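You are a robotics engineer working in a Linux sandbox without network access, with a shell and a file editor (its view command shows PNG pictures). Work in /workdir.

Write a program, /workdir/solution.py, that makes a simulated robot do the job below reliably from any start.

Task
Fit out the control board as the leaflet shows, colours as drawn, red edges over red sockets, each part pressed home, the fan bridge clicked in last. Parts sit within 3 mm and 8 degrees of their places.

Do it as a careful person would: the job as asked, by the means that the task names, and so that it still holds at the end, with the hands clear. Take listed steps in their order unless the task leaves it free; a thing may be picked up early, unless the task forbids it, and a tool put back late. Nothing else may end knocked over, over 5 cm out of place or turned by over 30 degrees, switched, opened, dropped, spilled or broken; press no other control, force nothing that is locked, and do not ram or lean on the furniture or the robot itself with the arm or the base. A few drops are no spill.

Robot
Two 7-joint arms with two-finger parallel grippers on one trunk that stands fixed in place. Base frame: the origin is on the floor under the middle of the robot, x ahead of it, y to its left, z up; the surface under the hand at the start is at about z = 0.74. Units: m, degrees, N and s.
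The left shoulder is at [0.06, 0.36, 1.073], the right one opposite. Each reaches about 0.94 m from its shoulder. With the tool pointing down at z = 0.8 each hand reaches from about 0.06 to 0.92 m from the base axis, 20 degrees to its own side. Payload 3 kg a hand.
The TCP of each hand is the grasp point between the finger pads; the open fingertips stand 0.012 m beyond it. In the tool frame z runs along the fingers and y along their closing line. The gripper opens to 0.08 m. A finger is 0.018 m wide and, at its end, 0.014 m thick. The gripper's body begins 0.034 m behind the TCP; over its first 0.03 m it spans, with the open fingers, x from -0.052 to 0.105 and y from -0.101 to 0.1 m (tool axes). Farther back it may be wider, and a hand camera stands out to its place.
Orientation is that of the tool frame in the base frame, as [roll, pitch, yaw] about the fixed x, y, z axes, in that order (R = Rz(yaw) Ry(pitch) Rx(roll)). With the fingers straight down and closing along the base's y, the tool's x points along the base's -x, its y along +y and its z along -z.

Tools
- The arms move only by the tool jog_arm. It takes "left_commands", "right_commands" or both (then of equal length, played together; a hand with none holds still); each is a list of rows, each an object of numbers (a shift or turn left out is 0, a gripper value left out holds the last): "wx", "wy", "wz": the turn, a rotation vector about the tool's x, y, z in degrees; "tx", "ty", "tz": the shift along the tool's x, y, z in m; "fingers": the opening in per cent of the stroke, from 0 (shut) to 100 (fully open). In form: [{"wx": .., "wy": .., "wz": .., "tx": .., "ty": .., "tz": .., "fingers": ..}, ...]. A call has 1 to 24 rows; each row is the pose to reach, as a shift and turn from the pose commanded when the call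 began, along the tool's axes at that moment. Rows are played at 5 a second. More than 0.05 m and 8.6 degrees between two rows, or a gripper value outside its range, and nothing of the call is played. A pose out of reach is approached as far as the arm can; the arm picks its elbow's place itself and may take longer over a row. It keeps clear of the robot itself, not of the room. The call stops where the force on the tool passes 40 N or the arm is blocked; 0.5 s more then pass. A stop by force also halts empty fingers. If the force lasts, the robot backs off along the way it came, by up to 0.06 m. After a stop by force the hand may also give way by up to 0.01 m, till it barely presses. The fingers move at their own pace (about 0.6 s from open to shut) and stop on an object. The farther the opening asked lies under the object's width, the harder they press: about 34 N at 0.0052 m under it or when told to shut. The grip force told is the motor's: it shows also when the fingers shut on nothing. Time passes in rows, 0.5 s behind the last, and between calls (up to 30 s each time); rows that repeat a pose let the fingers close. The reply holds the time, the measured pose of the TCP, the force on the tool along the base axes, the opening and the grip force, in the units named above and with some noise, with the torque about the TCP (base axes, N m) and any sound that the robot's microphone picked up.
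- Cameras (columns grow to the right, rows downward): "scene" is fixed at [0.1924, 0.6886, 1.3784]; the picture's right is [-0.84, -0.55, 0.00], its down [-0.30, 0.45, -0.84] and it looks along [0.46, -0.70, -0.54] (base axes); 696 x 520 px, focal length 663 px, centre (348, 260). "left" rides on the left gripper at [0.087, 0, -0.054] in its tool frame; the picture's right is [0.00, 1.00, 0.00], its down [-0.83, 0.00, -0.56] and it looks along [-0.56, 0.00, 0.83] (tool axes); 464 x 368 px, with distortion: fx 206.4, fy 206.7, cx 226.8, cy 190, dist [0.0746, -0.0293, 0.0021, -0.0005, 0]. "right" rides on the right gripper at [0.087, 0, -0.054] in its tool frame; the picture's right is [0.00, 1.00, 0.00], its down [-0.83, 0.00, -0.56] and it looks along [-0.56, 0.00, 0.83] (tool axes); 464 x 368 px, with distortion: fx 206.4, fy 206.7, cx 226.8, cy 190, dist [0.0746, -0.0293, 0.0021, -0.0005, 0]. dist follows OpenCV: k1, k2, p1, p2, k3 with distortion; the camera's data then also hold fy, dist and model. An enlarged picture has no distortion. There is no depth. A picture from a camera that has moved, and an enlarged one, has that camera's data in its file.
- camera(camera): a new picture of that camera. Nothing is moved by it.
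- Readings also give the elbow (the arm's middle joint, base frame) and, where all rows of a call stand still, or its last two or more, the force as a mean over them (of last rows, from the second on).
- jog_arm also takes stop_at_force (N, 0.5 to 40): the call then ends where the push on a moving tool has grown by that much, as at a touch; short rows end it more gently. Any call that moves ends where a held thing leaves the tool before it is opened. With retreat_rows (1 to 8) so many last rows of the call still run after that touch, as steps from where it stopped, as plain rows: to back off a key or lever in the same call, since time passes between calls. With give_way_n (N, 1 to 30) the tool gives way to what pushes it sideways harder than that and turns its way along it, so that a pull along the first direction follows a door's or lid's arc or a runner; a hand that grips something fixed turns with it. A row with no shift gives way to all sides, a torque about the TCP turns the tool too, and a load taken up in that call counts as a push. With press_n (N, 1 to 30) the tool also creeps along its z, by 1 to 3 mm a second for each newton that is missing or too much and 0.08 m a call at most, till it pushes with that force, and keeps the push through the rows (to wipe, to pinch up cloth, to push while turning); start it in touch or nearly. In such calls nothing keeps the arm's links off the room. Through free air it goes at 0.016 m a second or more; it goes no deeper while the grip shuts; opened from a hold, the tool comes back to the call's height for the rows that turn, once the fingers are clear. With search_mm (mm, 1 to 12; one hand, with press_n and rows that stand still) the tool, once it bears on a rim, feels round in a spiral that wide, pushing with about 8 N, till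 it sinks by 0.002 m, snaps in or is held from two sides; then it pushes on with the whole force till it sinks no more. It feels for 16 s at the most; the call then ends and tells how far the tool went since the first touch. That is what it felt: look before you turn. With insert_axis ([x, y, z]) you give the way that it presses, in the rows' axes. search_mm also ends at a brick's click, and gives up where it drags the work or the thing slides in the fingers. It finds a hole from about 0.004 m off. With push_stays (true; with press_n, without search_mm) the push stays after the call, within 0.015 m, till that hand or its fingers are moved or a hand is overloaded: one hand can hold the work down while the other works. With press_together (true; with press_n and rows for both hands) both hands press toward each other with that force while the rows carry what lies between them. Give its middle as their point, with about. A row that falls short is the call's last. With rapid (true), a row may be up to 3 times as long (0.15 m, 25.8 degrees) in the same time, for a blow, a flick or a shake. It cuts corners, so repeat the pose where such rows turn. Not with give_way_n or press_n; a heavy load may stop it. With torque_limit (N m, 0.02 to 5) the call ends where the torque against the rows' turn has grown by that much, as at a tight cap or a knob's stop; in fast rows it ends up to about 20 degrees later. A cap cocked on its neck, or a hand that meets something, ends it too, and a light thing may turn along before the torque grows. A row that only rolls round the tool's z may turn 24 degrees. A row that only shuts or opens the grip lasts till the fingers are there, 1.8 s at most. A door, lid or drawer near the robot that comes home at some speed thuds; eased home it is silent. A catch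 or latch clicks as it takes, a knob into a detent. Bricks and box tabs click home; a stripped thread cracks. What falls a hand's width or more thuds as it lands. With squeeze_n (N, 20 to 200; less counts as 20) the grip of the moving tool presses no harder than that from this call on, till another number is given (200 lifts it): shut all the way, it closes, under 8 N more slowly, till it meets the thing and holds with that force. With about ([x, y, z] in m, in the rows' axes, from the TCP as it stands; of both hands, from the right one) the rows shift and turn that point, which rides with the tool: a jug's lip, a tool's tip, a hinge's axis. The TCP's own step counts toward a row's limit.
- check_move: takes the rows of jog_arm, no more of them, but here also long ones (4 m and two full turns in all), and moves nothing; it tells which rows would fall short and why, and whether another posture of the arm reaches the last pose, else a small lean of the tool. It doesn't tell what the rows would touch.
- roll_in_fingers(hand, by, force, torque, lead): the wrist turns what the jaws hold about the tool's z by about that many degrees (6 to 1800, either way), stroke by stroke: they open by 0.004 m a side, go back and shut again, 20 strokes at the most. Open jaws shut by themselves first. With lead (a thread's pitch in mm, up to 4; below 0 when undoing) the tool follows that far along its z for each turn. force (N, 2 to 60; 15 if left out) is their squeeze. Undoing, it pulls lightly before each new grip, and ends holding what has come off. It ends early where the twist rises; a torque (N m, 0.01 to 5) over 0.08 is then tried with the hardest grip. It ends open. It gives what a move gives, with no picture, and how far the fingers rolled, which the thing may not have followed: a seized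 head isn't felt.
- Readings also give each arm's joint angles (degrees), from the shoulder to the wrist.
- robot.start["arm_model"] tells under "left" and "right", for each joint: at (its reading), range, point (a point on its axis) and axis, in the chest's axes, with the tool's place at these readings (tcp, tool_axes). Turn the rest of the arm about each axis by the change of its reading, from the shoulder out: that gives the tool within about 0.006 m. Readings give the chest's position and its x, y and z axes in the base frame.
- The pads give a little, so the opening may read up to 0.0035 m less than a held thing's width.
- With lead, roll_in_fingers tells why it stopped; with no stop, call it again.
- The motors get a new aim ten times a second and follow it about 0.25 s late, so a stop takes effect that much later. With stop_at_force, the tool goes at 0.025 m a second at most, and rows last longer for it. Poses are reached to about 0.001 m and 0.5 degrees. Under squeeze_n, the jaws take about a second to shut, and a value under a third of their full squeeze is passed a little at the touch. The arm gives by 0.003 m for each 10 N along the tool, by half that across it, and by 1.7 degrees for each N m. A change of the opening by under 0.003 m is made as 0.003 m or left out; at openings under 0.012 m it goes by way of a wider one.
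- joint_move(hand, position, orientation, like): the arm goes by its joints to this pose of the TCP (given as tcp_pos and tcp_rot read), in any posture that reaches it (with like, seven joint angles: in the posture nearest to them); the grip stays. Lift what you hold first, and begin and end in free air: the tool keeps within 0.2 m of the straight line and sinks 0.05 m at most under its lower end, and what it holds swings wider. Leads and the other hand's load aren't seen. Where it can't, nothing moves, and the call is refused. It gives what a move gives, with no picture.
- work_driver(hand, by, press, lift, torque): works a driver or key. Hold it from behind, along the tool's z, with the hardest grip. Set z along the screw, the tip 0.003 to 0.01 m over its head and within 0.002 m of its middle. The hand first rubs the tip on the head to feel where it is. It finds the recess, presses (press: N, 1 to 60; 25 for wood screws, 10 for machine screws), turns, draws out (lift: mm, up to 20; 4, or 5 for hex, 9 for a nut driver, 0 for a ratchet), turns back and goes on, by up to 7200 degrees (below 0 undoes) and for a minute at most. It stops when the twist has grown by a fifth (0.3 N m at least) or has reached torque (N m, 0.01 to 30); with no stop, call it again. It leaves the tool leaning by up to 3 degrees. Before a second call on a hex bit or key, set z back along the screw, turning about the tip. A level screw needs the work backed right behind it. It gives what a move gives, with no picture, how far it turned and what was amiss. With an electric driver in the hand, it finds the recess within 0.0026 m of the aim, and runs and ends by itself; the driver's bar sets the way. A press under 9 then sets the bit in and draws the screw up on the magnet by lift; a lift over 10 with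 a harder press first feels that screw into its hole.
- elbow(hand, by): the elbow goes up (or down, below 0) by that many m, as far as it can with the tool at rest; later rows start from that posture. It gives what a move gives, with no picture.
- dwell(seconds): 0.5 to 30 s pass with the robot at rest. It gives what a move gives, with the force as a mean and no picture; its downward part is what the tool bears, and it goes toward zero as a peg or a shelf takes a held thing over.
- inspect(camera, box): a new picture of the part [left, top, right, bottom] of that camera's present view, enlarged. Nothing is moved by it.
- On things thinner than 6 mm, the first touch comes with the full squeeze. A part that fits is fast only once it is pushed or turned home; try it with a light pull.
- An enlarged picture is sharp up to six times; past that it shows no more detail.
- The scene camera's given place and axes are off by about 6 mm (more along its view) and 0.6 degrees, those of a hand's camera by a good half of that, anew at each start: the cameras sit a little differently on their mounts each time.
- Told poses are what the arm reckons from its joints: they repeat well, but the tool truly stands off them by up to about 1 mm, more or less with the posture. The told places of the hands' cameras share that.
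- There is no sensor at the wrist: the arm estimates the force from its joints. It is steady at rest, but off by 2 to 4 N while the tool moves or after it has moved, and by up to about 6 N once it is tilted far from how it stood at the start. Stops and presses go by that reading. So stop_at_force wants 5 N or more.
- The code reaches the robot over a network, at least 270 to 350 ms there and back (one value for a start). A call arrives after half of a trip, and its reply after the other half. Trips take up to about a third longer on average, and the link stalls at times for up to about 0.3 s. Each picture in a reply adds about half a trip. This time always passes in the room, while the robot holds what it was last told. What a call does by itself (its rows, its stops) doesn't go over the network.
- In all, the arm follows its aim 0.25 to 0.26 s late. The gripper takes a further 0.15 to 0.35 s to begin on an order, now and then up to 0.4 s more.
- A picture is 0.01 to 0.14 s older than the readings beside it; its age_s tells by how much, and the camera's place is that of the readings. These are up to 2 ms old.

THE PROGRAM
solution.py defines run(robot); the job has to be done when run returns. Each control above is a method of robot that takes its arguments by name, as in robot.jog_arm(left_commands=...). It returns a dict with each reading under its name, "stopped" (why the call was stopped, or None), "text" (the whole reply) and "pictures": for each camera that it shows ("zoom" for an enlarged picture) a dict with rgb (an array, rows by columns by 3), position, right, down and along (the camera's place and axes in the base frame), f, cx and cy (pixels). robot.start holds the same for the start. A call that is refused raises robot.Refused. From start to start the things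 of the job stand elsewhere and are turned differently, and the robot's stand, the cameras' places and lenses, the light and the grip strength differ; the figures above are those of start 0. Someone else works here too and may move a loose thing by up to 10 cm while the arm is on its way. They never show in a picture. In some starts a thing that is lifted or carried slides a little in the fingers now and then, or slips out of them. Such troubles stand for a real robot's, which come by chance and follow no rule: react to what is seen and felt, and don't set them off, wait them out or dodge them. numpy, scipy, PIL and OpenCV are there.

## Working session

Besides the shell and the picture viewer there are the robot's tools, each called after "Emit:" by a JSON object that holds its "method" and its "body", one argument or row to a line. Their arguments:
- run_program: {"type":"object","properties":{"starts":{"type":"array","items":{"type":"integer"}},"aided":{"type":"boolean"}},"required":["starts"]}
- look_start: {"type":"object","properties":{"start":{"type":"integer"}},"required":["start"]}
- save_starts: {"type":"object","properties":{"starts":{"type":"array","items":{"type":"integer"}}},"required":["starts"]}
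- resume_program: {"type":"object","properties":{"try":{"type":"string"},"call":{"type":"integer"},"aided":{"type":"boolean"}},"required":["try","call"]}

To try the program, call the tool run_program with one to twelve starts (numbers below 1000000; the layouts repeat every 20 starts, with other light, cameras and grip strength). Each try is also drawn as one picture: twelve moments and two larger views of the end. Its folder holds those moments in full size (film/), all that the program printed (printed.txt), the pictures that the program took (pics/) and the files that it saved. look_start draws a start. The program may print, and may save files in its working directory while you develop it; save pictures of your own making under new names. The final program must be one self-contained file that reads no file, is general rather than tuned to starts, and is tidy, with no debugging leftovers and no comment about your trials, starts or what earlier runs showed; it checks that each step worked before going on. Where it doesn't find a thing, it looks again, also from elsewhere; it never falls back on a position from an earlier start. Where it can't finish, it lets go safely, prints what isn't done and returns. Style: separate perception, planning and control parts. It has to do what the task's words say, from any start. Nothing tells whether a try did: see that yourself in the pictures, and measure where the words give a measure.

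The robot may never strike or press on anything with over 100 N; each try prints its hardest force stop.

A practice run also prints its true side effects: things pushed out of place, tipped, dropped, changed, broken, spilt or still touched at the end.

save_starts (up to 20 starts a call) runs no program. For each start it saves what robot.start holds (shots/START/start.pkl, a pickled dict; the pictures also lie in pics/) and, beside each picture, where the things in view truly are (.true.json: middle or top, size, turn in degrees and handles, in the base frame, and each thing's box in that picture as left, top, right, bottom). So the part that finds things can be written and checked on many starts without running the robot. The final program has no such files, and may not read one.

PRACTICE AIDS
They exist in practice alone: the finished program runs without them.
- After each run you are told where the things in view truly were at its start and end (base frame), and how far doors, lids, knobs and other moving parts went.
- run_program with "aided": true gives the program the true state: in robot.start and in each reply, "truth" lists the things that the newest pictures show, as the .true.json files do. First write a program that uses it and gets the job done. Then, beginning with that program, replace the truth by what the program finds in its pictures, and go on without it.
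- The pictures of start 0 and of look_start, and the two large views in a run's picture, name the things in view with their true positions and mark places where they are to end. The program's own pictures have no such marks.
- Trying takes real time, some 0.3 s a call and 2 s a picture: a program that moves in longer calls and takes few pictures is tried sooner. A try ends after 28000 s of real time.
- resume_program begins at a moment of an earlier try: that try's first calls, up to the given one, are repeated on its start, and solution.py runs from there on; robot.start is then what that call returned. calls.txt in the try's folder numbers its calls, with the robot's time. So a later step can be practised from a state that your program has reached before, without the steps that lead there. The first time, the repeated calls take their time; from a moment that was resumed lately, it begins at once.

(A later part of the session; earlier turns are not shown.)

```bash
cd /workdir; cat src/00_head.py src/10_shape.py src/12_things.py
```

```text
"""Fits out the control board as the leaflet shows.

Every part is found by colour, measured by fitting its shape to enlarged pictures, turned upright
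by passing it from hand to hand where it lies on its side, and pressed into its socket.

Parts of this file: geometry, shapes, perception, planning, control, the job.
"""
import copy
import functools
import itertools
from dataclasses import dataclass, field

import cv2
import numpy as np
from scipy.spatial import ConvexHull
from scipy.spatial.transform import Rotation

MM = 0.001
TABLE = 0.74
HANDS = ("left", "right")
OTHER = {"left": "right", "right": "left"}
SIDE = {"left": 1, "right": -1}
UP = np.array([0.0, 0.0, 1.0])


class Trouble(Exception):
    """A step did not work; the job decides whether to try it again."""


# ======================================================================================
# Geometry
# ======================================================================================

def turn(axis, degrees):
    return Rotation.from_euler(axis, degrees, degrees=True).as_matrix()


def pose(position=(0, 0, 0), rotation=None):
    T = np.eye(4)
    T[:3, 3] = position
    if rotation is not None:
        T[:3, :3] = rotation
    return T


def inverse(T):
    return pose(-T[:3, :3].T @ T[:3, 3], T[:3, :3].T)


def apply(T, points):
    """Points moved by a pose, or by each of a stack of poses."""
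    if T.ndim == 3:
        return np.asarray(points) @ T[:, :3, :3].transpose(0, 2, 1) + T[:, None, :3, 3]
    return np.asarray(points) @ T[:3, :3].T + T[:3, 3]


def shifted(T, shift):
    return pose(T[:3, 3] + shift, T[:3, :3])


def twist(step):
    """The pose of a shift (first three numbers) and a rotation vector (last three)."""
    return pose(step[:3], Rotation.from_rotvec(step[3:]).as_matrix())


def step_of(T):
    return np.r_[T[:3, 3], Rotation.from_matrix(T[:3, :3]).as_rotvec()]


def backed(T, by):
    """A tool's pose drawn back along its own fingers."""
    return T @ pose([0, 0, -by])


def angle_of(R):
    return float(np.degrees(np.arccos(np.clip((np.trace(R[:3, :3]) - 1) / 2, -1, 1))))


def angle_between(a, b):
    return float(np.degrees(np.arccos(np.clip(unit(a) @ unit(b), -1, 1))))


def unit(v):
    v = np.asarray(v, float)
    return v / (np.linalg.norm(v, axis=-1, keepdims=True) + 1e-12)


def distance(a, b):
    return float(np.linalg.norm(np.asarray(a) - np.asarray(b)))


def axes(y, z):
    """The rotation with this z axis whose y axis is nearest to the given one."""
    z = unit(z)
    x = unit(np.cross(y, z))
    return np.column_stack([x, np.cross(z, x), z])


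DOWN = np.diag([-1.0, 1.0, -1.0])
HALF_TURN = np.diag([-1.0, -1.0, 1.0, 1.0])


# ======================================================================================
# Shapes
# ======================================================================================

COLOURS = ("none", "blue", "green", "red", "orange", "gold", "purple", "black", "pale")
NONE, BLUE, GREEN, RED, ORANGE, GOLD, PURPLE, BLACK, PALE = range(len(COLOURS))
SLABS = np.array([[1, 0, 0], [0, 1, 0], [0, 0, 1], [1, 1, 0], [1, -1, 0],
                  [1, 0, 1], [1, 0, -1], [0, 1, 1], [0, 1, -1]], float)


def box(x, y, z, colour=NONE, bevel=0.0):
    """A box from its ranges in mm; a single number is a width about zero."""
    ranges = [(-r / 2, r / 2) if np.isscalar(r) else sorted(r) for r in (x, y, z)]
    return np.r_[np.mean(ranges, 1) * MM, np.ptp(ranges, 1) * MM / 2, bevel * MM, colour]


def about(middle, width):
    return middle - width / 2, middle + width / 2


class Shape:
    """A union of bevelled boxes that share their axes; boxes without a colour show no edges.

    fine is the same shape in more detail, for the last rounds of a fit.
    """

    def __init__(self, boxes, fine=None):
        self.boxes, self.fine = np.array(boxes), fine or self
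        self.middle, self.half = self.boxes[:, :3], self.boxes[:, 3:6]
        self.bevel, self.colour = self.boxes[:, 6], self.boxes[:, 7].astype(int)
        reach = self.half @ np.abs(SLABS).T
        reach[:, 3:] -= self.bevel[:, None]
        self.slab_low = self.middle @ SLABS.T - reach
        self.slab_high = self.middle @ SLABS.T + reach
        self.low, self.high = (self.middle - self.half).min(0), (self.middle + self.half).max(0)
        self.centre = (self.low + self.high) / 2
        self.radius = distance(self.low, self.high) / 2
        signs = np.array(list(itertools.product((-1, 1), repeat=3)))
        self.corners = (self.middle[:, None] + signs * self.half[:, None]).reshape(-1, 3)
        self._edges = None

    def cast(self, origin, rays):
        """Depth (inf where it misses) and box number of the first hit of each ray."""
        count = 9 if self.bevel.any() else 3
        along = (rays @ SLABS[:count].T).T
        scale = (1 / np.where(np.abs(along) < 1e-9, 1e-9, along)).astype(np.float32)
        start = SLABS @ origin
        near = np.zeros((len(self.boxes), len(rays)), np.float32)
        far = np.full_like(near, np.inf)
        for k in range(count):
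            a = np.outer((self.slab_low[:, k] - start[k]).astype(np.float32), scale[k])
            b = np.outer((self.slab_high[:, k] - start[k]).astype(np.float32), scale[k])
            np.maximum(near, np.minimum(a, b), out=near)
            np.minimum(far, np.maximum(a, b), out=far)
        near[near > far] = np.inf
        return near.min(0), near.argmin(0)

    def gap(self, points):
        """Distance of each point from the shape, below zero inside it."""
        x, y, z = (np.abs(points[..., k, None] - self.middle[:, k]) - self.half[:, k] for k in range(3))
        outside = np.sqrt(np.maximum(x, 0) ** 2 + np.maximum(y, 0) ** 2 + np.maximum(z, 0) ** 2)
        return (outside + np.minimum(np.maximum(np.maximum(x, y), z), 0)).min(-1)

    def edges(self):
        """Ends of all edges, the normals of the two faces at each, and its box number."""
        if self._edges is None:
            rows, eye = [], np.eye(3)
            for n, (middle, half, bevel) in enumerate(zip(self.middle, self.half, self.bevel)):
                for i, j, k in itertools.permutations(range(3)):
                    if bevel == 0 and i > j:
                        continue
                    for si, sj in itertools.product((-1, 1), repeat=2):
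                        face, other = si * eye[i], sj * eye[j]
                        point = middle + face * half[i] + other * (half[j] - bevel)
                        run = eye[k] * (half[k] - bevel)
                        rows.append(np.r_[point - run, point + run, face, other + face * (bevel > 0), n])
            rows = np.array(rows)
            self._edges = rows[:, 0:3], rows[:, 3:6], rows[:, 6:9], rows[:, 9:12], rows[:, 12].astype(int)
        return self._edges

    def ways_down(self):
        """The directions that can point down while the shape rests firmly on a level surface."""
        ways, corners = np.unique(ConvexHull(self.corners).equations[:, :3].round(4), axis=0), self.corners - self.centre
        tipped = turn("yz", [(10, around) for around in range(0, 360, 5)])[:, :, 2]
        return [way for way in ways
                if (corners @ axes(way + [0.3, 0.5, 0.7], way) @ tipped.T).max(0).min() > (corners @ way).max()]

    def skin(self, spacing):
        """Points all over the surface, about so far apart."""
        points = []
        for middle, half in zip(self.middle, self.half):
            ticks = [np.linspace(-1, 1, int(np.ceil(2 * h / spacing)) + 1) for h in half]
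            grid = np.stack(np.meshgrid(*ticks), -1).reshape(-1, 3)
            points.append(middle + grid[np.abs(grid).max(1) > 0.999] * half)
        return np.concatenate(points)



@dataclass(eq=False)
class Kind:
    """A kind of part. Its frame has z up and lies where the part meets the rim of its socket."""
    name: str
    shape: Shape
    colour: int
    holds: list
    either_way: bool


def module(row, width, colour, body, fine=None):
    """A small circuit board with a red edge on two rows of pins."""
    pins = [box(about(side * row / 2, 0.82), about((n - 3.5) * 2.54, 0.82), (-6.1, 0), GOLD)
            for side in (-1, 1) for n in range(8)]
    return Shape(body + [box((3.4 - width / 2, width / 2), 22.9, (2.45, 3.9), colour),
                         box((-0.1 - width / 2, 3.4 - width / 2), 23.1, (2.35, 4.1), RED),
                         box(about(-row / 2, 2.4), 19, (0, 2.45), RED),
                         box(about(row / 2, 2.4), 19, (0, 2.45), BLACK)] + pins, fine)


def driver(name, colour):
    sink = box(12.85, 12.85, (3.9, 17.4), colour)
    fins = [box(about(n * 2.93, 1.13), 12.85, (6.5, 17.4), colour) for n in range(-2, 3)]
    fine = module(12.75, 18.7, PALE, fins + [box(12.85, 12.85, (3.9, 6.5), colour)])
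    return Kind(name, module(12.75, 18.7, PALE, [sink], fine), colour, [sink, box(18.8, 23, (2.4, 4))], False)


def radio():
    can = box(16.1, 18.1, (3.9, 13.35), PALE, 0.9)
    return Kind("radio module", module(20, 25.9, BLUE, [can]), BLUE, [can, box(26, 23, (2.4, 4))], False)


def relay():
    body = box(22.05, 16, (0, 24), ORANGE, 1.15)
    blades = [box(about(x, 0.75), about(y, 4.2), (-7.9, 0), GOLD) for x in (-6, 6) for y in (-3.25, 3.25)]
    return Kind("relay", Shape([body] + blades), ORANGE, [body], True)


def plug():
    body, nose = box(15.6, (-10.5, 3.8), (0, 14), GREEN, 0.7), box(14, 6.6, (-7, 0.7), GREEN)
    tip = box(14, 6.6, (-8, -3), GREEN, 1)
    return Kind("terminal plug", Shape([body, nose, tip]), GREEN, [body, nose], False)


def fuse(name, colour):
    body, cap = box(17.9, 3.95, (0, 10), colour, 0.3), box(19.2, 5.25, (10, 12.7), colour, 0.6)
    blades = [box(about(x, 5.2), 0.7, (-6.5, 0)) for x in (-4.7, 4.7)]
    return Kind(name, Shape([body, cap] + blades), colour, [box(19.2, 5.25, (1, 12.7))], True)


def stick():
    body = box(17.05, 8, (0, 30.4), PURPLE, 1.55)
    return Kind("firmware stick", Shape([body, box(12, 4.5, (-10.5, 0))]), PURPLE, [body], True)


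def bridge():
    boxes = []
    for side in (-1, 1):
        boxes += [box((side * 47, side * 83.8), 41.9, (25.9, 29.5), ORANGE, 0.5),
                  box(94, (side * 18.2, side * 20.95), (25.9, 29.5), ORANGE, 0.5),
                  box(about(side * 25, 40.1), 40.1, (29.5, 40), BLACK, 0.8),
                  box(about(side * 80, 8.1), 20, (-6, 25.9), ORANGE, 0.3)]
    ends = [box((side * 48, side * 74), 41.9, (25.9, 29.5)) for side in (-1, 1)]
    return Kind("fan bridge", Shape(boxes), ORANGE, [box(90, 41.9, (25.9, 40))] + ends, True)


BLUE_DRIVER, GOLD_DRIVER = driver("blue stepper driver", BLUE), driver("gold stepper driver", GOLD)
RED_FUSE, YELLOW_FUSE = fuse("red fuse", RED), fuse("yellow fuse", GOLD)
RADIO, RELAY, PLUG, STICK, BRIDGE = radio(), relay(), plug(), stick(), bridge()
STEPS = [BLUE_DRIVER] * 3 + [GOLD_DRIVER, RADIO, RELAY, PLUG, PLUG, YELLOW_FUSE, RED_FUSE, STICK, BRIDGE]

PCB_TOP = 18.0
SOCKET_HEIGHT = {"driver": 7.4, "radio": 7.4, "relay": 8.8, "plug": 8.8, "fuse": 9.0, "stick": 12.8, "bridge": 7.7}
BOARD_SOCKETS = ([("driver", x, 40) for x in (-48, -16, 16, 48)] + [("radio", 40, -4), ("relay", -62, -2)]
                 + [("plug", x, -49) for x in (-76, -38)] + [("fuse", x, -49) for x in (4, 42)]
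                 + [("stick", 81, -30), ("bridge", 0, 40)])
HOLDER_SOCKETS = {
    "left": [("driver", -52, 28), ("plug", 0, 28), ("driver", 52, 28),
             ("driver", -52, -28), ("plug", 0, -28), ("relay", 52, -28)],
    "right": [("radio", -52, 28), ("fuse", 0, 28), ("fuse", -52, -28), ("driver", 0, -28), ("stick", 52, -28)]}


def socket_boxes(name, x, y, floor, colour=NONE):
    pieces = {"driver": [(-6.38, 5.65, 23.4, RED), (6.38, 5.65, 23.4, BLACK)],
              "radio": [(-10, 5.65, 23.4, RED), (10, 5.65, 23.4, BLACK)],
              "relay": [(-6, 5.6, 15.35, BLACK), (6, 5.6, 15.35, BLACK)],
              "bridge": [(-80, 14.6, 26.55, BLACK), (80, 14.6, 26.55, BLACK)],
              "plug": [(0, 18.2, 11, NONE)], "fuse": [(0, 19.1, 5.7, colour)], "stick": [(0, 16.6, 9.1, NONE)]}
    return [box(about(x + offset, width), about(y, length), (floor, floor + SOCKET_HEIGHT[name]), paint)
            for offset, width, length, paint in pieces[name]]


def board_shape(fuse_colours=(NONE, NONE)):
    boxes = [box(229.5, 159.5, (0, 7.3), BLUE, 1.5), box(190, 130, (7.3, PCB_TOP - 1.6)),
             box(199.8, 139.8, (PCB_TOP - 1.6, PCB_TOP), GREEN)]
    paints = iter(fuse_colours)
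    for name, x, y in BOARD_SOCKETS:
        boxes += socket_boxes(name, x, y, PCB_TOP, next(paints) if name == "fuse" else NONE)
        if name == "plug":
            boxes.append(box(about(x, 18.2), about(y + 6.5, 1.8), (PCB_TOP, PCB_TOP + 13.8)))
    return Shape(boxes)


def holder_shape(side):
    return Shape([box(160, 110, (0, 4))] + [b for s in HOLDER_SOCKETS[side] for b in socket_boxes(*s, 4)])


CAPACITORS = Shape([box(about(x, 7), about(19, 7), (PCB_TOP, PCB_TOP + 9)) for x in (-64, -32, 0, 32, 64)])
TABLE_TOP = Shape([box(3000, 3000, (-200, 0))])
WALLS = Shape([box(3000, (-900, -590), (0, 1500)), box((420, 900), 3000, (0, 1500))])
LEAFLET = Shape([box(424, (-2, 305), (-8, 1))])
LEAFLET_LEAN = pose(rotation=turn("x", 60))
LEAFLET_PRINT = ["..++......................+........",
                 ".+#####++.+++++...........+++++....",
                 ".+######+.+++++++++..+....++++++++.",
                 ".+######..++++++++++++++..++++++++.",
                 "...+++#+.+++++++++++++++++++++++++.",
                 ".............+++.+++++++++++++++++.",
                 "........++......+++...+++++......+.",
                 ".......+++......++....+++++......+.",
                 "............+++++++++++++++++......",
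                 "...+++.....+++++++++++++++++++++...",
                 "...++++++..+++++++++++++++++++++...",
                 "...++++++.++++++++++++++++++++++...",
                 "..+++++++.++++++++++++++++++++++...",
                 "..+++++++...++++++..++++++.++++....",
                 ".+......+....+++...................",
                 "............#####++.....########...",
                 "...+#++....+#######+....#+####+#...",
                 "..++++++...#########....########...",
                 "..++++++...########+....########...",
                 ".+++++++...++######+....########...",
                 "....++++........+++.....########..."]

MOUNT = pose([0.087, 0, -0.0536], axes([-0.8275, 0, -0.5615], [-0.5615, 0, 0.8275]))
STROKE, FINGERTIP = 0.08, 0.0122
PALM = Shape([box(42, 202, (-60, -34)), box(62, 206, (-100, -60)), box((-52, -20), 42, (-72, -42)),
              box((78, 108), 30, (-80, -47)), box((30, 80), 16, (-96, -62))])


def fingers(opening):
    near = opening / MM / 2
    return Shape([box(width, (side * (near + inner), side * (near + outer)), reach) for side in (-1, 1)
                  for width, inner, outer, reach in ((17.6, 0, 14, (-6, 12.2)), (19, 7, 19, (-14, -6)),
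                                                     (21, 11, 26, (-34, -14)))])


def pads(opening):
    """The black finger pads, as far as they show the hand's camera clean edges."""
    near = opening / MM / 2
    return Shape([box(width, (side * (near + inner), side * (near + outer)), reach, colour) for side in (-1, 1)
                  for width, inner, outer, reach, colour in ((17.4, 2, 9.46, (-5.2, 10.05), BLACK),
                                                             (17.6, -0.5, 2, (-5.4, 11), NONE),
                                                             (19, 7.6, 22, (-30, -4.8), NONE))])
```

```bash
cd /workdir; cat src/42_room.py src/44_plan.py
```

```text
# ======================================================================================
# Planning: room to move
# ======================================================================================

def clearance(things, points, radii=0.0, enough=0.03):
    """For each row of spheres, the least distance to any of the things, up to enough."""
    radii = np.broadcast_to(radii, points.shape[1])
    least = np.full(len(points), enough)
    if len(points) == 0:
        return least
    low, high = points.min(0) - radii[:, None] - enough, points.max(0) + radii[:, None] + enough
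    for thing in things:
        corners = apply(thing.frame, thing.shape.corners)
        some = np.flatnonzero(((high > corners.min(0)) & (low < corners.max(0))).all(1))
        if len(some):
            local = apply(inverse(thing.frame), points[:, some])
            outside = np.maximum(np.abs(local - thing.shape.centre) - (thing.shape.high - thing.shape.centre), 0)
            rows, columns = np.nonzero(np.linalg.norm(outside, axis=2) - radii[some] < least[:, None])
            np.minimum.at(least, rows, thing.shape.gap(local[rows, columns]) - radii[some][columns])
    return least


def finger_skin(boxes, spacing):
    """Points on the shut fingers, and the way that each moves as they open."""
    points = [Shape([piece]).skin(spacing) for piece in boxes]
    sides = np.repeat(np.sign(boxes[:, 1]), [len(some) for some in points])
    return np.concatenate(points), np.outer(sides, [0, 0.5, 0])


PALM_SKIN = PALM.skin(13 * MM)
FINGER_SKIN, TIP_SKIN = finger_skin(fingers(0).boxes, 4.5 * MM), finger_skin(fingers(0).boxes[::3], 6.2 * MM)


def finger_clearance(things, tools, openings, skin=FINGER_SKIN, enough=5 * MM):
    return clearance(things, apply(tools, skin[0] + skin[1] * np.reshape(openings, (-1, 1, 1))), 0, enough)


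def gripper_clearance(things, tools, openings, enough=5 * MM):
    """For each pose of a gripper, its distance from the things; the palm is kept farther off than the fingers."""
    return np.minimum(finger_clearance(things, tools, openings, enough=enough),
                      clearance(things, apply(tools, PALM_SKIN), 3 * MM, enough))


def comfort(gap):
    """The worth of a gap: nothing is lost where it is wide, and all where it is too tight."""
    return np.where(gap < 1.2 * MM, -np.inf, -0.8 * ramp(gap, 4.5 * MM, 1.2 * MM) ** 2)


# ======================================================================================
# Planning: grips
# ======================================================================================

@dataclass(eq=False)
class Grip:
    """The tool's pose in the frame of a part, the width between the pads there, and how good the hold is."""
    tool: np.ndarray
    width: float
    merit: float = 0.0

    @property
    def opening(self):
        return float(opening_for(self.width))


def opening_for(width):
    return np.maximum(width + 7 * MM, 14 * MM)


def on_pad(x, z):
    return (np.abs(x) < 7.6 * MM) & (z > -4 * MM) & (z < 11 * MM)


def grips_across(kind, hold, axis):
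    """All ways to close the fingers square on two faces of one box of a part."""
    middle, half = hold[:3], hold[3:6]
    ticks = [[0] if k == axis else np.arange(-h + 0.4 * MM, h, 0.8 * MM) for k, h in enumerate(half)]
    face = np.stack(np.meshgrid(*ticks), -1).reshape(-1, 3)
    skin = kind.shape.skin(1.5 * MM) - middle
    wider = skin[np.abs(skin[:, axis]) > half[axis] + 0.7 * MM]
    places = np.stack(np.meshgrid(np.arange(-12, 13, 2), [0], np.arange(-26, 11, 1.5)), -1).reshape(-1, 3) * MM
    closing = np.eye(3)[axis]
    for degrees in range(0, 360, 15):
        rotation = axes(closing, np.roll(closing, 1)) @ turn("y", degrees)
        area = 0.64 * on_pad(*((face @ rotation)[:, k] - places[:, k, None] for k in (0, 2))).sum(1)
        x, z = ((wider @ rotation)[:, k] - places[:, k, None] for k in (0, 2))
        in_the_way = ((np.abs(x) < 10.8 * MM) & (z < FINGERTIP + 2 * MM)).any(1)
        too_deep = (skin @ rotation)[:, 2].min() - places[:, 2] < -28 * MM
        for n in np.flatnonzero((area > 8) & ~in_the_way & ~too_deep):
            tool = pose(middle + rotation @ places[n], rotation)
            off_centre = abs((tool[:3, 3] - kind.shape.centre) @ rotation[:, 0])
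            yield tool, 2 * half[axis], np.sqrt(min(area[n], 120) / 120) - 12 * off_centre


@functools.cache
def square_grips(kind):
    """Tool poses, widths and merits of all grips that lie flat on a part."""
    found = [grip for hold in kind.holds for axis in range(3) if 2 * hold[3 + axis] < STROKE - 12 * MM
             for grip in grips_across(kind, hold, axis)]
    return tuple(map(np.array, zip(*found)))


def rough_grips(part):
    """The same for grips from about above that need not lie flat; none of them bears on a pin or a blade."""
    solid = Shape(part.shape.boxes[part.shape.half.min(1) > 0.5 * MM])
    skin, found = part.shape.skin(part.shape.radius / 12), []
    firm, skin = solid.gap(skin) < 0.1 * MM, skin - part.shape.centre
    for yaw, tilt, lean in itertools.product(range(0, 180, 10), (0, -15, 15, -30, 30), (0, -8, 8, -16, 16, -24, 24)):
        rotation = part.frame[:3, :3].T @ turn("z", yaw) @ DOWN @ turn("yx", (tilt, lean))
        askew = np.degrees(np.arccos(min(np.abs(rotation[:, 1]).max(), 1)))
        x, y, z = (skin @ rotation).T
        for aside, back in itertools.product(np.array([0, -3, 3]) * MM, np.arange(2, 16, 3) * MM) if askew < 36 else ():
            between = (np.abs(x - aside) < 9.5 * MM) & (z + back < FINGERTIP + MM)
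            touched = on_pad(x - aside, z + back) & firm
            if touched.sum() < 20:
                continue
            low, high = y[between].min(), y[between].max()
            missed = max(y[touched].min() - low, high - y[touched].max())
            if missed < 2 * MM and high - low < STROKE - 12 * MM:
                tool = pose(part.shape.centre + rotation @ [aside, (low + high) / 2, -back], rotation)
                found.append((tool, high - low, 0.6 - (askew / 30) ** 2 - 40 * (back + abs(aside)) - 200 * missed))
    return tuple(map(np.array, zip(*found)))


def best_of_each(keys, scores):
    """The numbers of the best among those with like keys, the best first."""
    order = np.argsort(-scores)[:np.isfinite(scores).sum()]
    if len(order) == 0:
        return order
    return order[np.sort(np.unique(np.rint(keys[order]).astype(int), axis=0, return_index=True)[1])]


def turn_keys(tools):
    return 20 * np.reshape(tools[:, :3, :3], (len(tools), 9))


def lean_of(tools):
    """How far tools point away from straight down, in degrees."""
    return np.degrees(np.arccos(np.clip(-tools[..., 2, 2], -1, 1)))


def seen_from(frame, things):
    return [Thing(thing.shape, inverse(frame) @ thing.frame) for thing in things]


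def clear_grips(grips, rate, things):
    """The best grips of each orientation and depth that keep clear of things given in the part's frame.

    rate(tools) gives what each pose is worth besides its hold and its room.
    """
    tools, widths, merits = grips
    merits = merits + rate(tools)
    tools, widths, merits = (values[np.isfinite(merits)] for values in (tools, widths, merits))
    depths = (tools[:, :3, 3] * tools[:, :3, 2]).sum(1)
    chosen = best_of_each(np.column_stack([turn_keys(tools), depths / (2.2 * MM), widths / (4 * MM)]),
                          merits + comfort(finger_clearance(things, tools, opening_for(widths), TIP_SKIN)))
    tools = np.concatenate([tools[chosen], tools[chosen] @ HALF_TURN])
    widths, merits = np.tile(widths[chosen], 2), np.tile(merits[chosen], 2)
    merits = merits + comfort(np.minimum(finger_clearance(things, tools, widths),
                                         gripper_clearance(things, tools, opening_for(widths))))
    return [Grip(tools[n], widths[n], merits[n]) for n in np.argsort(-merits) if np.isfinite(merits[n])]


def unlike(grips, scores=None):
    """The best grip of each orientation, the best first."""
    scores = np.array([grip.merit for grip in grips] if scores is None else scores)
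    return best_of_each(turn_keys(np.reshape([grip.tool for grip in grips], (-1, 4, 4))), scores)


# ======================================================================================
# Planning: picks, hand-overs and routes
# ======================================================================================

HOVER = 0.07
STRAIN_COST = 0.12
LEG = np.radians(90)


@dataclass
class Stance:
    """A pose of a hand, with the postures there and at HOVER behind it."""
    hand: str
    tool: np.ndarray
    posture: np.ndarray
    hover: np.ndarray
    strain: float


@dataclass
class Meeting:
    """Where one hand shows a part and the other takes it from its top."""
    giver: Stance
    taker: Stance
    top: Grip
    merit: float


@dataclass
class Pick:
    stance: Stance
    grip: Grip
    merit: float


def upright_worth(limit, cost):
    """Rates tool poses in a part's frame by how straight they come down on its top."""
    return lambda tools: np.where(lean_of(tools) < limit, -cost * lean_of(tools) / 15, -np.inf)


def from_above(tools):
    """Rates tool poses by how straight they come down on the table."""
    return np.where(lean_of(tools) < 58, -0.25 * (lean_of(tools) / 45) ** 2, -np.inf)


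class Planner:
    def __init__(self, arms, scene):
        self.arms, self.scene = arms, scene
        self.failed = []
        self.rests = {hand: self.stances(hand, [pose([0.36, SIDE[hand] * 0.4, 1.03], DOWN)], [])[0].posture
                      for hand in HANDS}
        self.resting = {hand: self.limbs(hand, self.rests[hand]) for hand in HANDS}

    def stances(self, hand, tools, things):
        """For each pose, the easiest stance whose links keep clear of the things, or None.

        A pose near one at which something has failed counts as a hard one.
        """
        arm, tools = self.arms[hand], np.array(tools)
        angles, strains = arm.postures(tools)
        gaps = clearance(things, arm.spheres(angles.reshape(-1, 7)), arm.RADII).reshape(strains.shape)
        strains = np.where(gaps > 5 * MM, strains + 2 * ramp(gaps, 0.03, 0), np.inf)
        for failed in self.failed:
            strains[np.abs((tools - failed)[:, :3] * [1, 1, 1, 10]).max((1, 2)) < 0.3] += 5
        rows, best = np.arange(len(tools)), strains.argmin(1)
        hovers, reached = arm.solve(backed(tools, HOVER), angles[rows, best], 14, 0.1)
        reached &= np.isfinite(strains[rows, best]) & (clearance(things, arm.spheres(hovers), arm.RADII) > 5 * MM)
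        return [Stance(hand, tools[n], angles[n, best[n]], hovers[n], strains[n, best[n]]) if reached[n] else None
                for n in rows]

    def seats(self, kind, socket):
        frame = self.scene.socket(socket)
        return [frame, frame @ HALF_TURN] if kind.either_way else [frame]

    def seating(self, hand, kind, grip, socket):
        """The easiest stance that sets a part held like this into its socket, or None."""
        if lean_of(grip.tool) > 34 or abs(grip.tool[2, 1]) > 0.2:
            return None
        things = self.scene.obstacles()
        tools = np.array([seat @ grip.tool for seat in self.seats(kind, socket)])
        tools = tools[gripper_clearance(things, tools, grip.width + 3 * MM) > 0.3 * MM]
        found = [stance for stance in self.stances(hand, tools, things) if stance] if len(tools) else []
        return min(found, key=lambda stance: stance.strain, default=None)

    def tops(self, kind, socket):
        """The grips straight from above with which a part can be seated."""
        def rate(tools):
            off_centre = np.abs(((tools[:, :3, 3] - kind.shape.centre) * tools[:, :3, 0]).sum(1))
            return np.where(off_centre < 1.1 * MM, upright_worth(1, 0)(tools), -np.inf)
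        found = clear_grips(square_grips(kind), rate, seen_from(self.scene.socket(socket), self.scene.obstacles()))
        return [grip for grip in found if grip.merit > found[0].merit - 0.5]

    def meeting(self, hand, grip, top):
        """The easiest place and orientation for passing a part to the other hand, or None."""
        giving, taking = grip.tool[:3, 2], top.tool[:3, 2]
        own = axes(giving + taking + 1e-3 * top.tool[:3, 0], giving - taking)
        across = axes(-UP, [0, -SIDE[hand], 0])
        turns = [turn("zx", (yaw, pitch)) @ across @ turn("z", roll) @ own.T for roll in range(0, 360, 30)
                 for yaw, pitch in ((0, 0), (25, 0), (-25, 0), (0, 20), (0, -20))]
        things, found = self.scene.obstacles(), []
        for x, y, height in ((-0.17, -0.04, 0.13), (-0.17, -0.07, 0.2), (-0.05, -0.1, 0.27)):
            place = apply(self.scene.board.frame, [x, y, height])
            frames = np.array([pose(place, rotation) for rotation in turns])
            for held, back in ((grip, 0), (grip, HOVER), (top, 0), (top, HOVER)):
                frames = frames[gripper_clearance(things, backed(frames @ held.tool, back), STROKE, 0.03) > 0.025]
            if len(frames):
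                pairs = zip(self.stances(hand, frames @ grip.tool, things),
                            self.stances(OTHER[hand], frames @ top.tool, things))
                found += [Meeting(giver, taker, top, -STRAIN_COST * (giver.strain + taker.strain) - height)
                          for giver, taker in pairs if giver and taker]
            if any(meeting.merit > -0.7 for meeting in found):
                break
        return max(found, key=lambda meeting: meeting.merit, default=None)

    def handover(self, hand, kind, grip, socket):
        """The best way to pass a part that is held like this on to the other hand, or None."""
        tops, found = self.tops(kind, socket), []
        if not tops:
            return None
        tools, widths = np.array([top.tool for top in tops]), np.array([top.width for top in tops])
        giver = gripper_at(grip.tool, grip.width)[:1] + gripper_at(grip.tool, grip.opening)
        gaps = np.minimum(finger_clearance(giver, tools, widths), gripper_clearance(giver, tools, opening_for(widths)))
        scores = np.array([top.merit for top in tops]) + comfort(gaps + 0.8 * MM)
        for n in unlike(tops, scores):
            if found and scores[n] < max(merit for merit, _ in found) + 0.4:
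                break
            seating = self.seating(OTHER[hand], kind, tops[n], socket)
            meeting = seating and self.meeting(hand, grip, tops[n])
            if meeting:
                found.append((scores[n] + meeting.merit - STRAIN_COST * seating.strain, meeting))
        return max(found, key=lambda pair: pair[0], default=(0, None))[1]

    def picks(self, part, grips):
        """The best of the grips that a hand can reach, the best first."""
        things, found = self.scene.obstacles(part), []
        grips = [grips[n] for n in unlike(grips)[:20]]
        for hand in HANDS if grips else ():
            stances = self.stances(hand, [part.frame @ grip.tool for grip in grips], things + self.resting[OTHER[hand]])
            found += [Pick(stance, grip, grip.merit - STRAIN_COST * stance.strain)
                      for stance, grip in zip(stances, grips) if stance]
        return sorted(found, key=lambda pick: -pick.merit)

    def direct_pick(self, part, socket):
        """The best pick after which the same hand can seat the part, or None."""
        things, found = self.scene.obstacles(part), []
        for seat in self.seats(part.kind, socket):
            grips = clear_grips(square_grips(part.kind),
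                                lambda tools: from_above(part.frame @ tools) + upright_worth(31, 0.15)(tools),
                                seen_from(part.frame, things) + seen_from(seat, things))
            for pick in self.picks(part, grips)[:6]:
                seating = self.seating(pick.stance.hand, part.kind, pick.grip, socket)
                if seating:
                    found.append(Pick(pick.stance, pick.grip, pick.merit - STRAIN_COST * seating.strain))
        return max(found, key=lambda pick: pick.merit, default=None)

    def passing_pick(self, part, socket):
        """The best pick after which the other hand can take the part over, or None."""
        around, grips = seen_from(part.frame, self.scene.obstacles(part)), []
        for top in self.tops(part.kind, socket):
            def rate(tools):
                apart = tools[:, :3, 2] @ top.tool[:3, 2] < 0.1
                return np.where(apart, top.merit - 1, -np.inf) + from_above(part.frame @ tools)
            taker = gripper_at(top.tool, top.width)[:1] + gripper_at(top.tool, top.opening)
            grips += clear_grips(square_grips(part.kind), rate, around + taker)
        for pick in self.picks(part, grips)[:5]:
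            if self.handover(pick.stance.hand, part.kind, pick.grip, socket):
                return pick
        return None

    def any_pick(self, part):
        """The best pick that merely lifts the part, or None."""
        around = seen_from(part.frame, self.scene.obstacles(part))
        grips = [grip for some in (square_grips(part.kind), rough_grips(part)) if some
                 for grip in clear_grips(some, lambda tools: from_above(part.frame @ tools), around)]
        return next(iter(self.picks(part, grips)), None)

    def pick(self, part, socket):
        """A pick that leads on to the socket if there is a good one, else one to move the part to a better place."""
        found = None
        for plan, worth in ((self.direct_pick, 0.3), (self.passing_pick, 0), (lambda *_: self.any_pick(part), -1)):
            if found is None or found.merit < worth + 0.5:
                pick = plan(part, socket)
                if pick and (found is None or pick.merit + worth > found.merit):
                    found = Pick(pick.stance, pick.grip, pick.merit + worth)
        return found

    def free_spots(self):
        """Places on the table with room all round, the best first."""
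        spots = apply(self.scene.board.frame, lattice((-400, 400), (-150, 60), 10, 20))
        room = clearance(self.scene.things(), spots[:, None], enough=0.075)
        room = np.minimum(room, clearance([self.scene.leaflet], spots[:, None], enough=0.15) / 2)
        worth = room - 0.04 * np.linalg.norm(spots - apply(self.scene.board.frame, [0, -0.03, 0]), axis=1)
        return spots[best_of_each(spots / 0.06, worth)]

    def putting_down(self, hand, kind, grip):
        """The stance that lays a held part on a free spot, upright if it can be, or None."""
        things, ways = self.scene.obstacles(), kind.shape.ways_down()
        downs = [unit(way + share * unit(grip.tool[:3, 2] - way)) for way in ways for share in (0, 0.3)]
        costs = [angle_between(down, grip.tool[:3, 2]) + 25 * (n % 2) - 45 * (down[2] < -0.99) + 60 * abs(
            down @ grip.tool[:3, 1]) for n, down in enumerate(downs)]
        for down in (downs[n] for n in np.argsort(costs)[:5]):
            level = DOWN @ axes(grip.tool[:3, 1], down).T
            height = -(kind.shape.corners @ level.T)[:, 2].min()
            rest = pose([*-(level @ kind.shape.centre)[:2], height], level)
            frames = np.array([pose([*spot[:2], TABLE], turn("z", yaw)) @ rest
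                               for spot in self.free_spots()[:12] for yaw in (0, 90, 180, 270)])
            gaps = np.minimum(gripper_clearance(things, frames @ grip.tool, grip.opening + 6 * MM),
                              clearance(self.scene.things(), apply(frames, kind.shape.skin(6 * MM)), 15 * MM))
            clear = np.flatnonzero(gaps > 0.8 * MM)
            stances = self.stances(hand, frames[clear] @ grip.tool, things) if len(clear) else []
            found = [(stance.strain + 0.05 * n, stance) for n, stance in zip(clear, stances) if stance]
            if found:
                return min(found, key=lambda pair: pair[0])[1]
        return None

    def viewpoints(self, hand, point, ways):
        """Postures whose camera has a free sight of a point, with their yaws; ways are (yaw, tilt, distance)."""
        things = self.scene.obstacles()
        cameras = np.array([pose(point, turn("yz", (tilt, yaw)) @ DOWN @ MOUNT[:3, :3]) @ pose([0, 0, -away])
                            for yaw, tilt, away in ways])
        tools = cameras @ inverse(MOUNT)
        sight = point + unit(cameras[:, None, :3, 3] - point) * np.arange(0.03, 0.15, 0.006)[:, None]
        free = (gripper_clearance(things, tools, STROKE, 0.03) > 0.02) & (clearance(things, sight) > 2 * MM)
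        return [(stance.posture, way[0]) for stance, way, clear in zip(self.stances(hand, tools, things), ways, free)
                if stance and clear]

    def limbs(self, hand, posture, opening=STROKE):
        """An arm as things to keep clear of."""
        arm = self.arms[hand]
        links = [np.r_[middle, [0.85 * radius] * 3, 0, NONE] for middle, radius in zip(arm.spheres(posture)[0], arm.RADII)]
        return [Thing(Shape(links), np.eye(4))] + gripper_at(arm.forward(posture)[0][0], opening)

    def level_way(self, hand, start, goal, height, farthest):
        """Stops that take the tool along a straight line, raised to a height and drawn in to a farthest x."""
        arm = self.arms[hand]
        ends = arm.forward([start, goal])[0][:, :3, 3]
        count = int(max(np.abs(goal - start).max() / (0.8 * LEG), distance(*ends) / 0.22)) + 2
        seeds, line = np.linspace(start, goal, count), np.linspace(*ends, count)
        tools = arm.forward(seeds)[0]
        tools[:, :3, 3] = np.clip(line, [-1, -1, TABLE + height], [farthest, 1, 2])
        postures, reached = arm.solve(tools, seeds, 20, 0.1)
        reached[[0, -1]] &= np.linalg.norm(tools[[0, -1], :3, 3] - ends, axis=1) > 0.01
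        return list(postures[reached])

    def routes(self, hand, start, goal, opening, load, others):
        """Lists of postures that lead from start to goal well clear of everything; a load goes low over the table."""
        arm, things = self.arms[hand], self.scene.obstacles() + others

        def gaps(postures):
            tools = arm.forward(postures)[0]
            gap = np.minimum(gripper_clearance(things, tools, opening, 0.03),
                             clearance(things, arm.spheres(postures), arm.RADII))
            if load:
                skin = load.kind.shape.skin(8 * MM)
                gap = np.minimum(gap, clearance(things, apply(tools @ inverse(load.grip.tool), skin)))
            return gap, tools[:, :3, 3]

        ends, places = gaps(np.array([start, goal]))
        middle = self.scene.board.frame[0, 3] if self.scene.board else 0.6
        ways = [(height, middle + out) for height in ((0.07, 0.11, 0.15, 0.2) if load else (0.2,)) + (0.28, 0.36)
                for out in (1, 0, -0.1)]
        for stops in itertools.chain([] if load else [[]], (self.level_way(hand, start, goal, *way) for way in ways),
                                     [[self.rests[hand]]]):
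            legs = list(zip([start] + stops, stops + [goal]))
            gap, path = gaps(np.concatenate([np.linspace(a, b, int(np.abs(b - a).max() / 0.07) + 6) for a, b in legs]))
            allowed = (ends - 3 * MM) + 0.12 * np.linalg.norm(path[:, None] - places, axis=2)
            if (gap >= np.minimum(allowed.min(1), 0.022)).all():
                yield [stop for a, b in legs for stop in np.linspace(a, b, int(np.abs(b - a).max() / LEG) + 2)[1:]]
```

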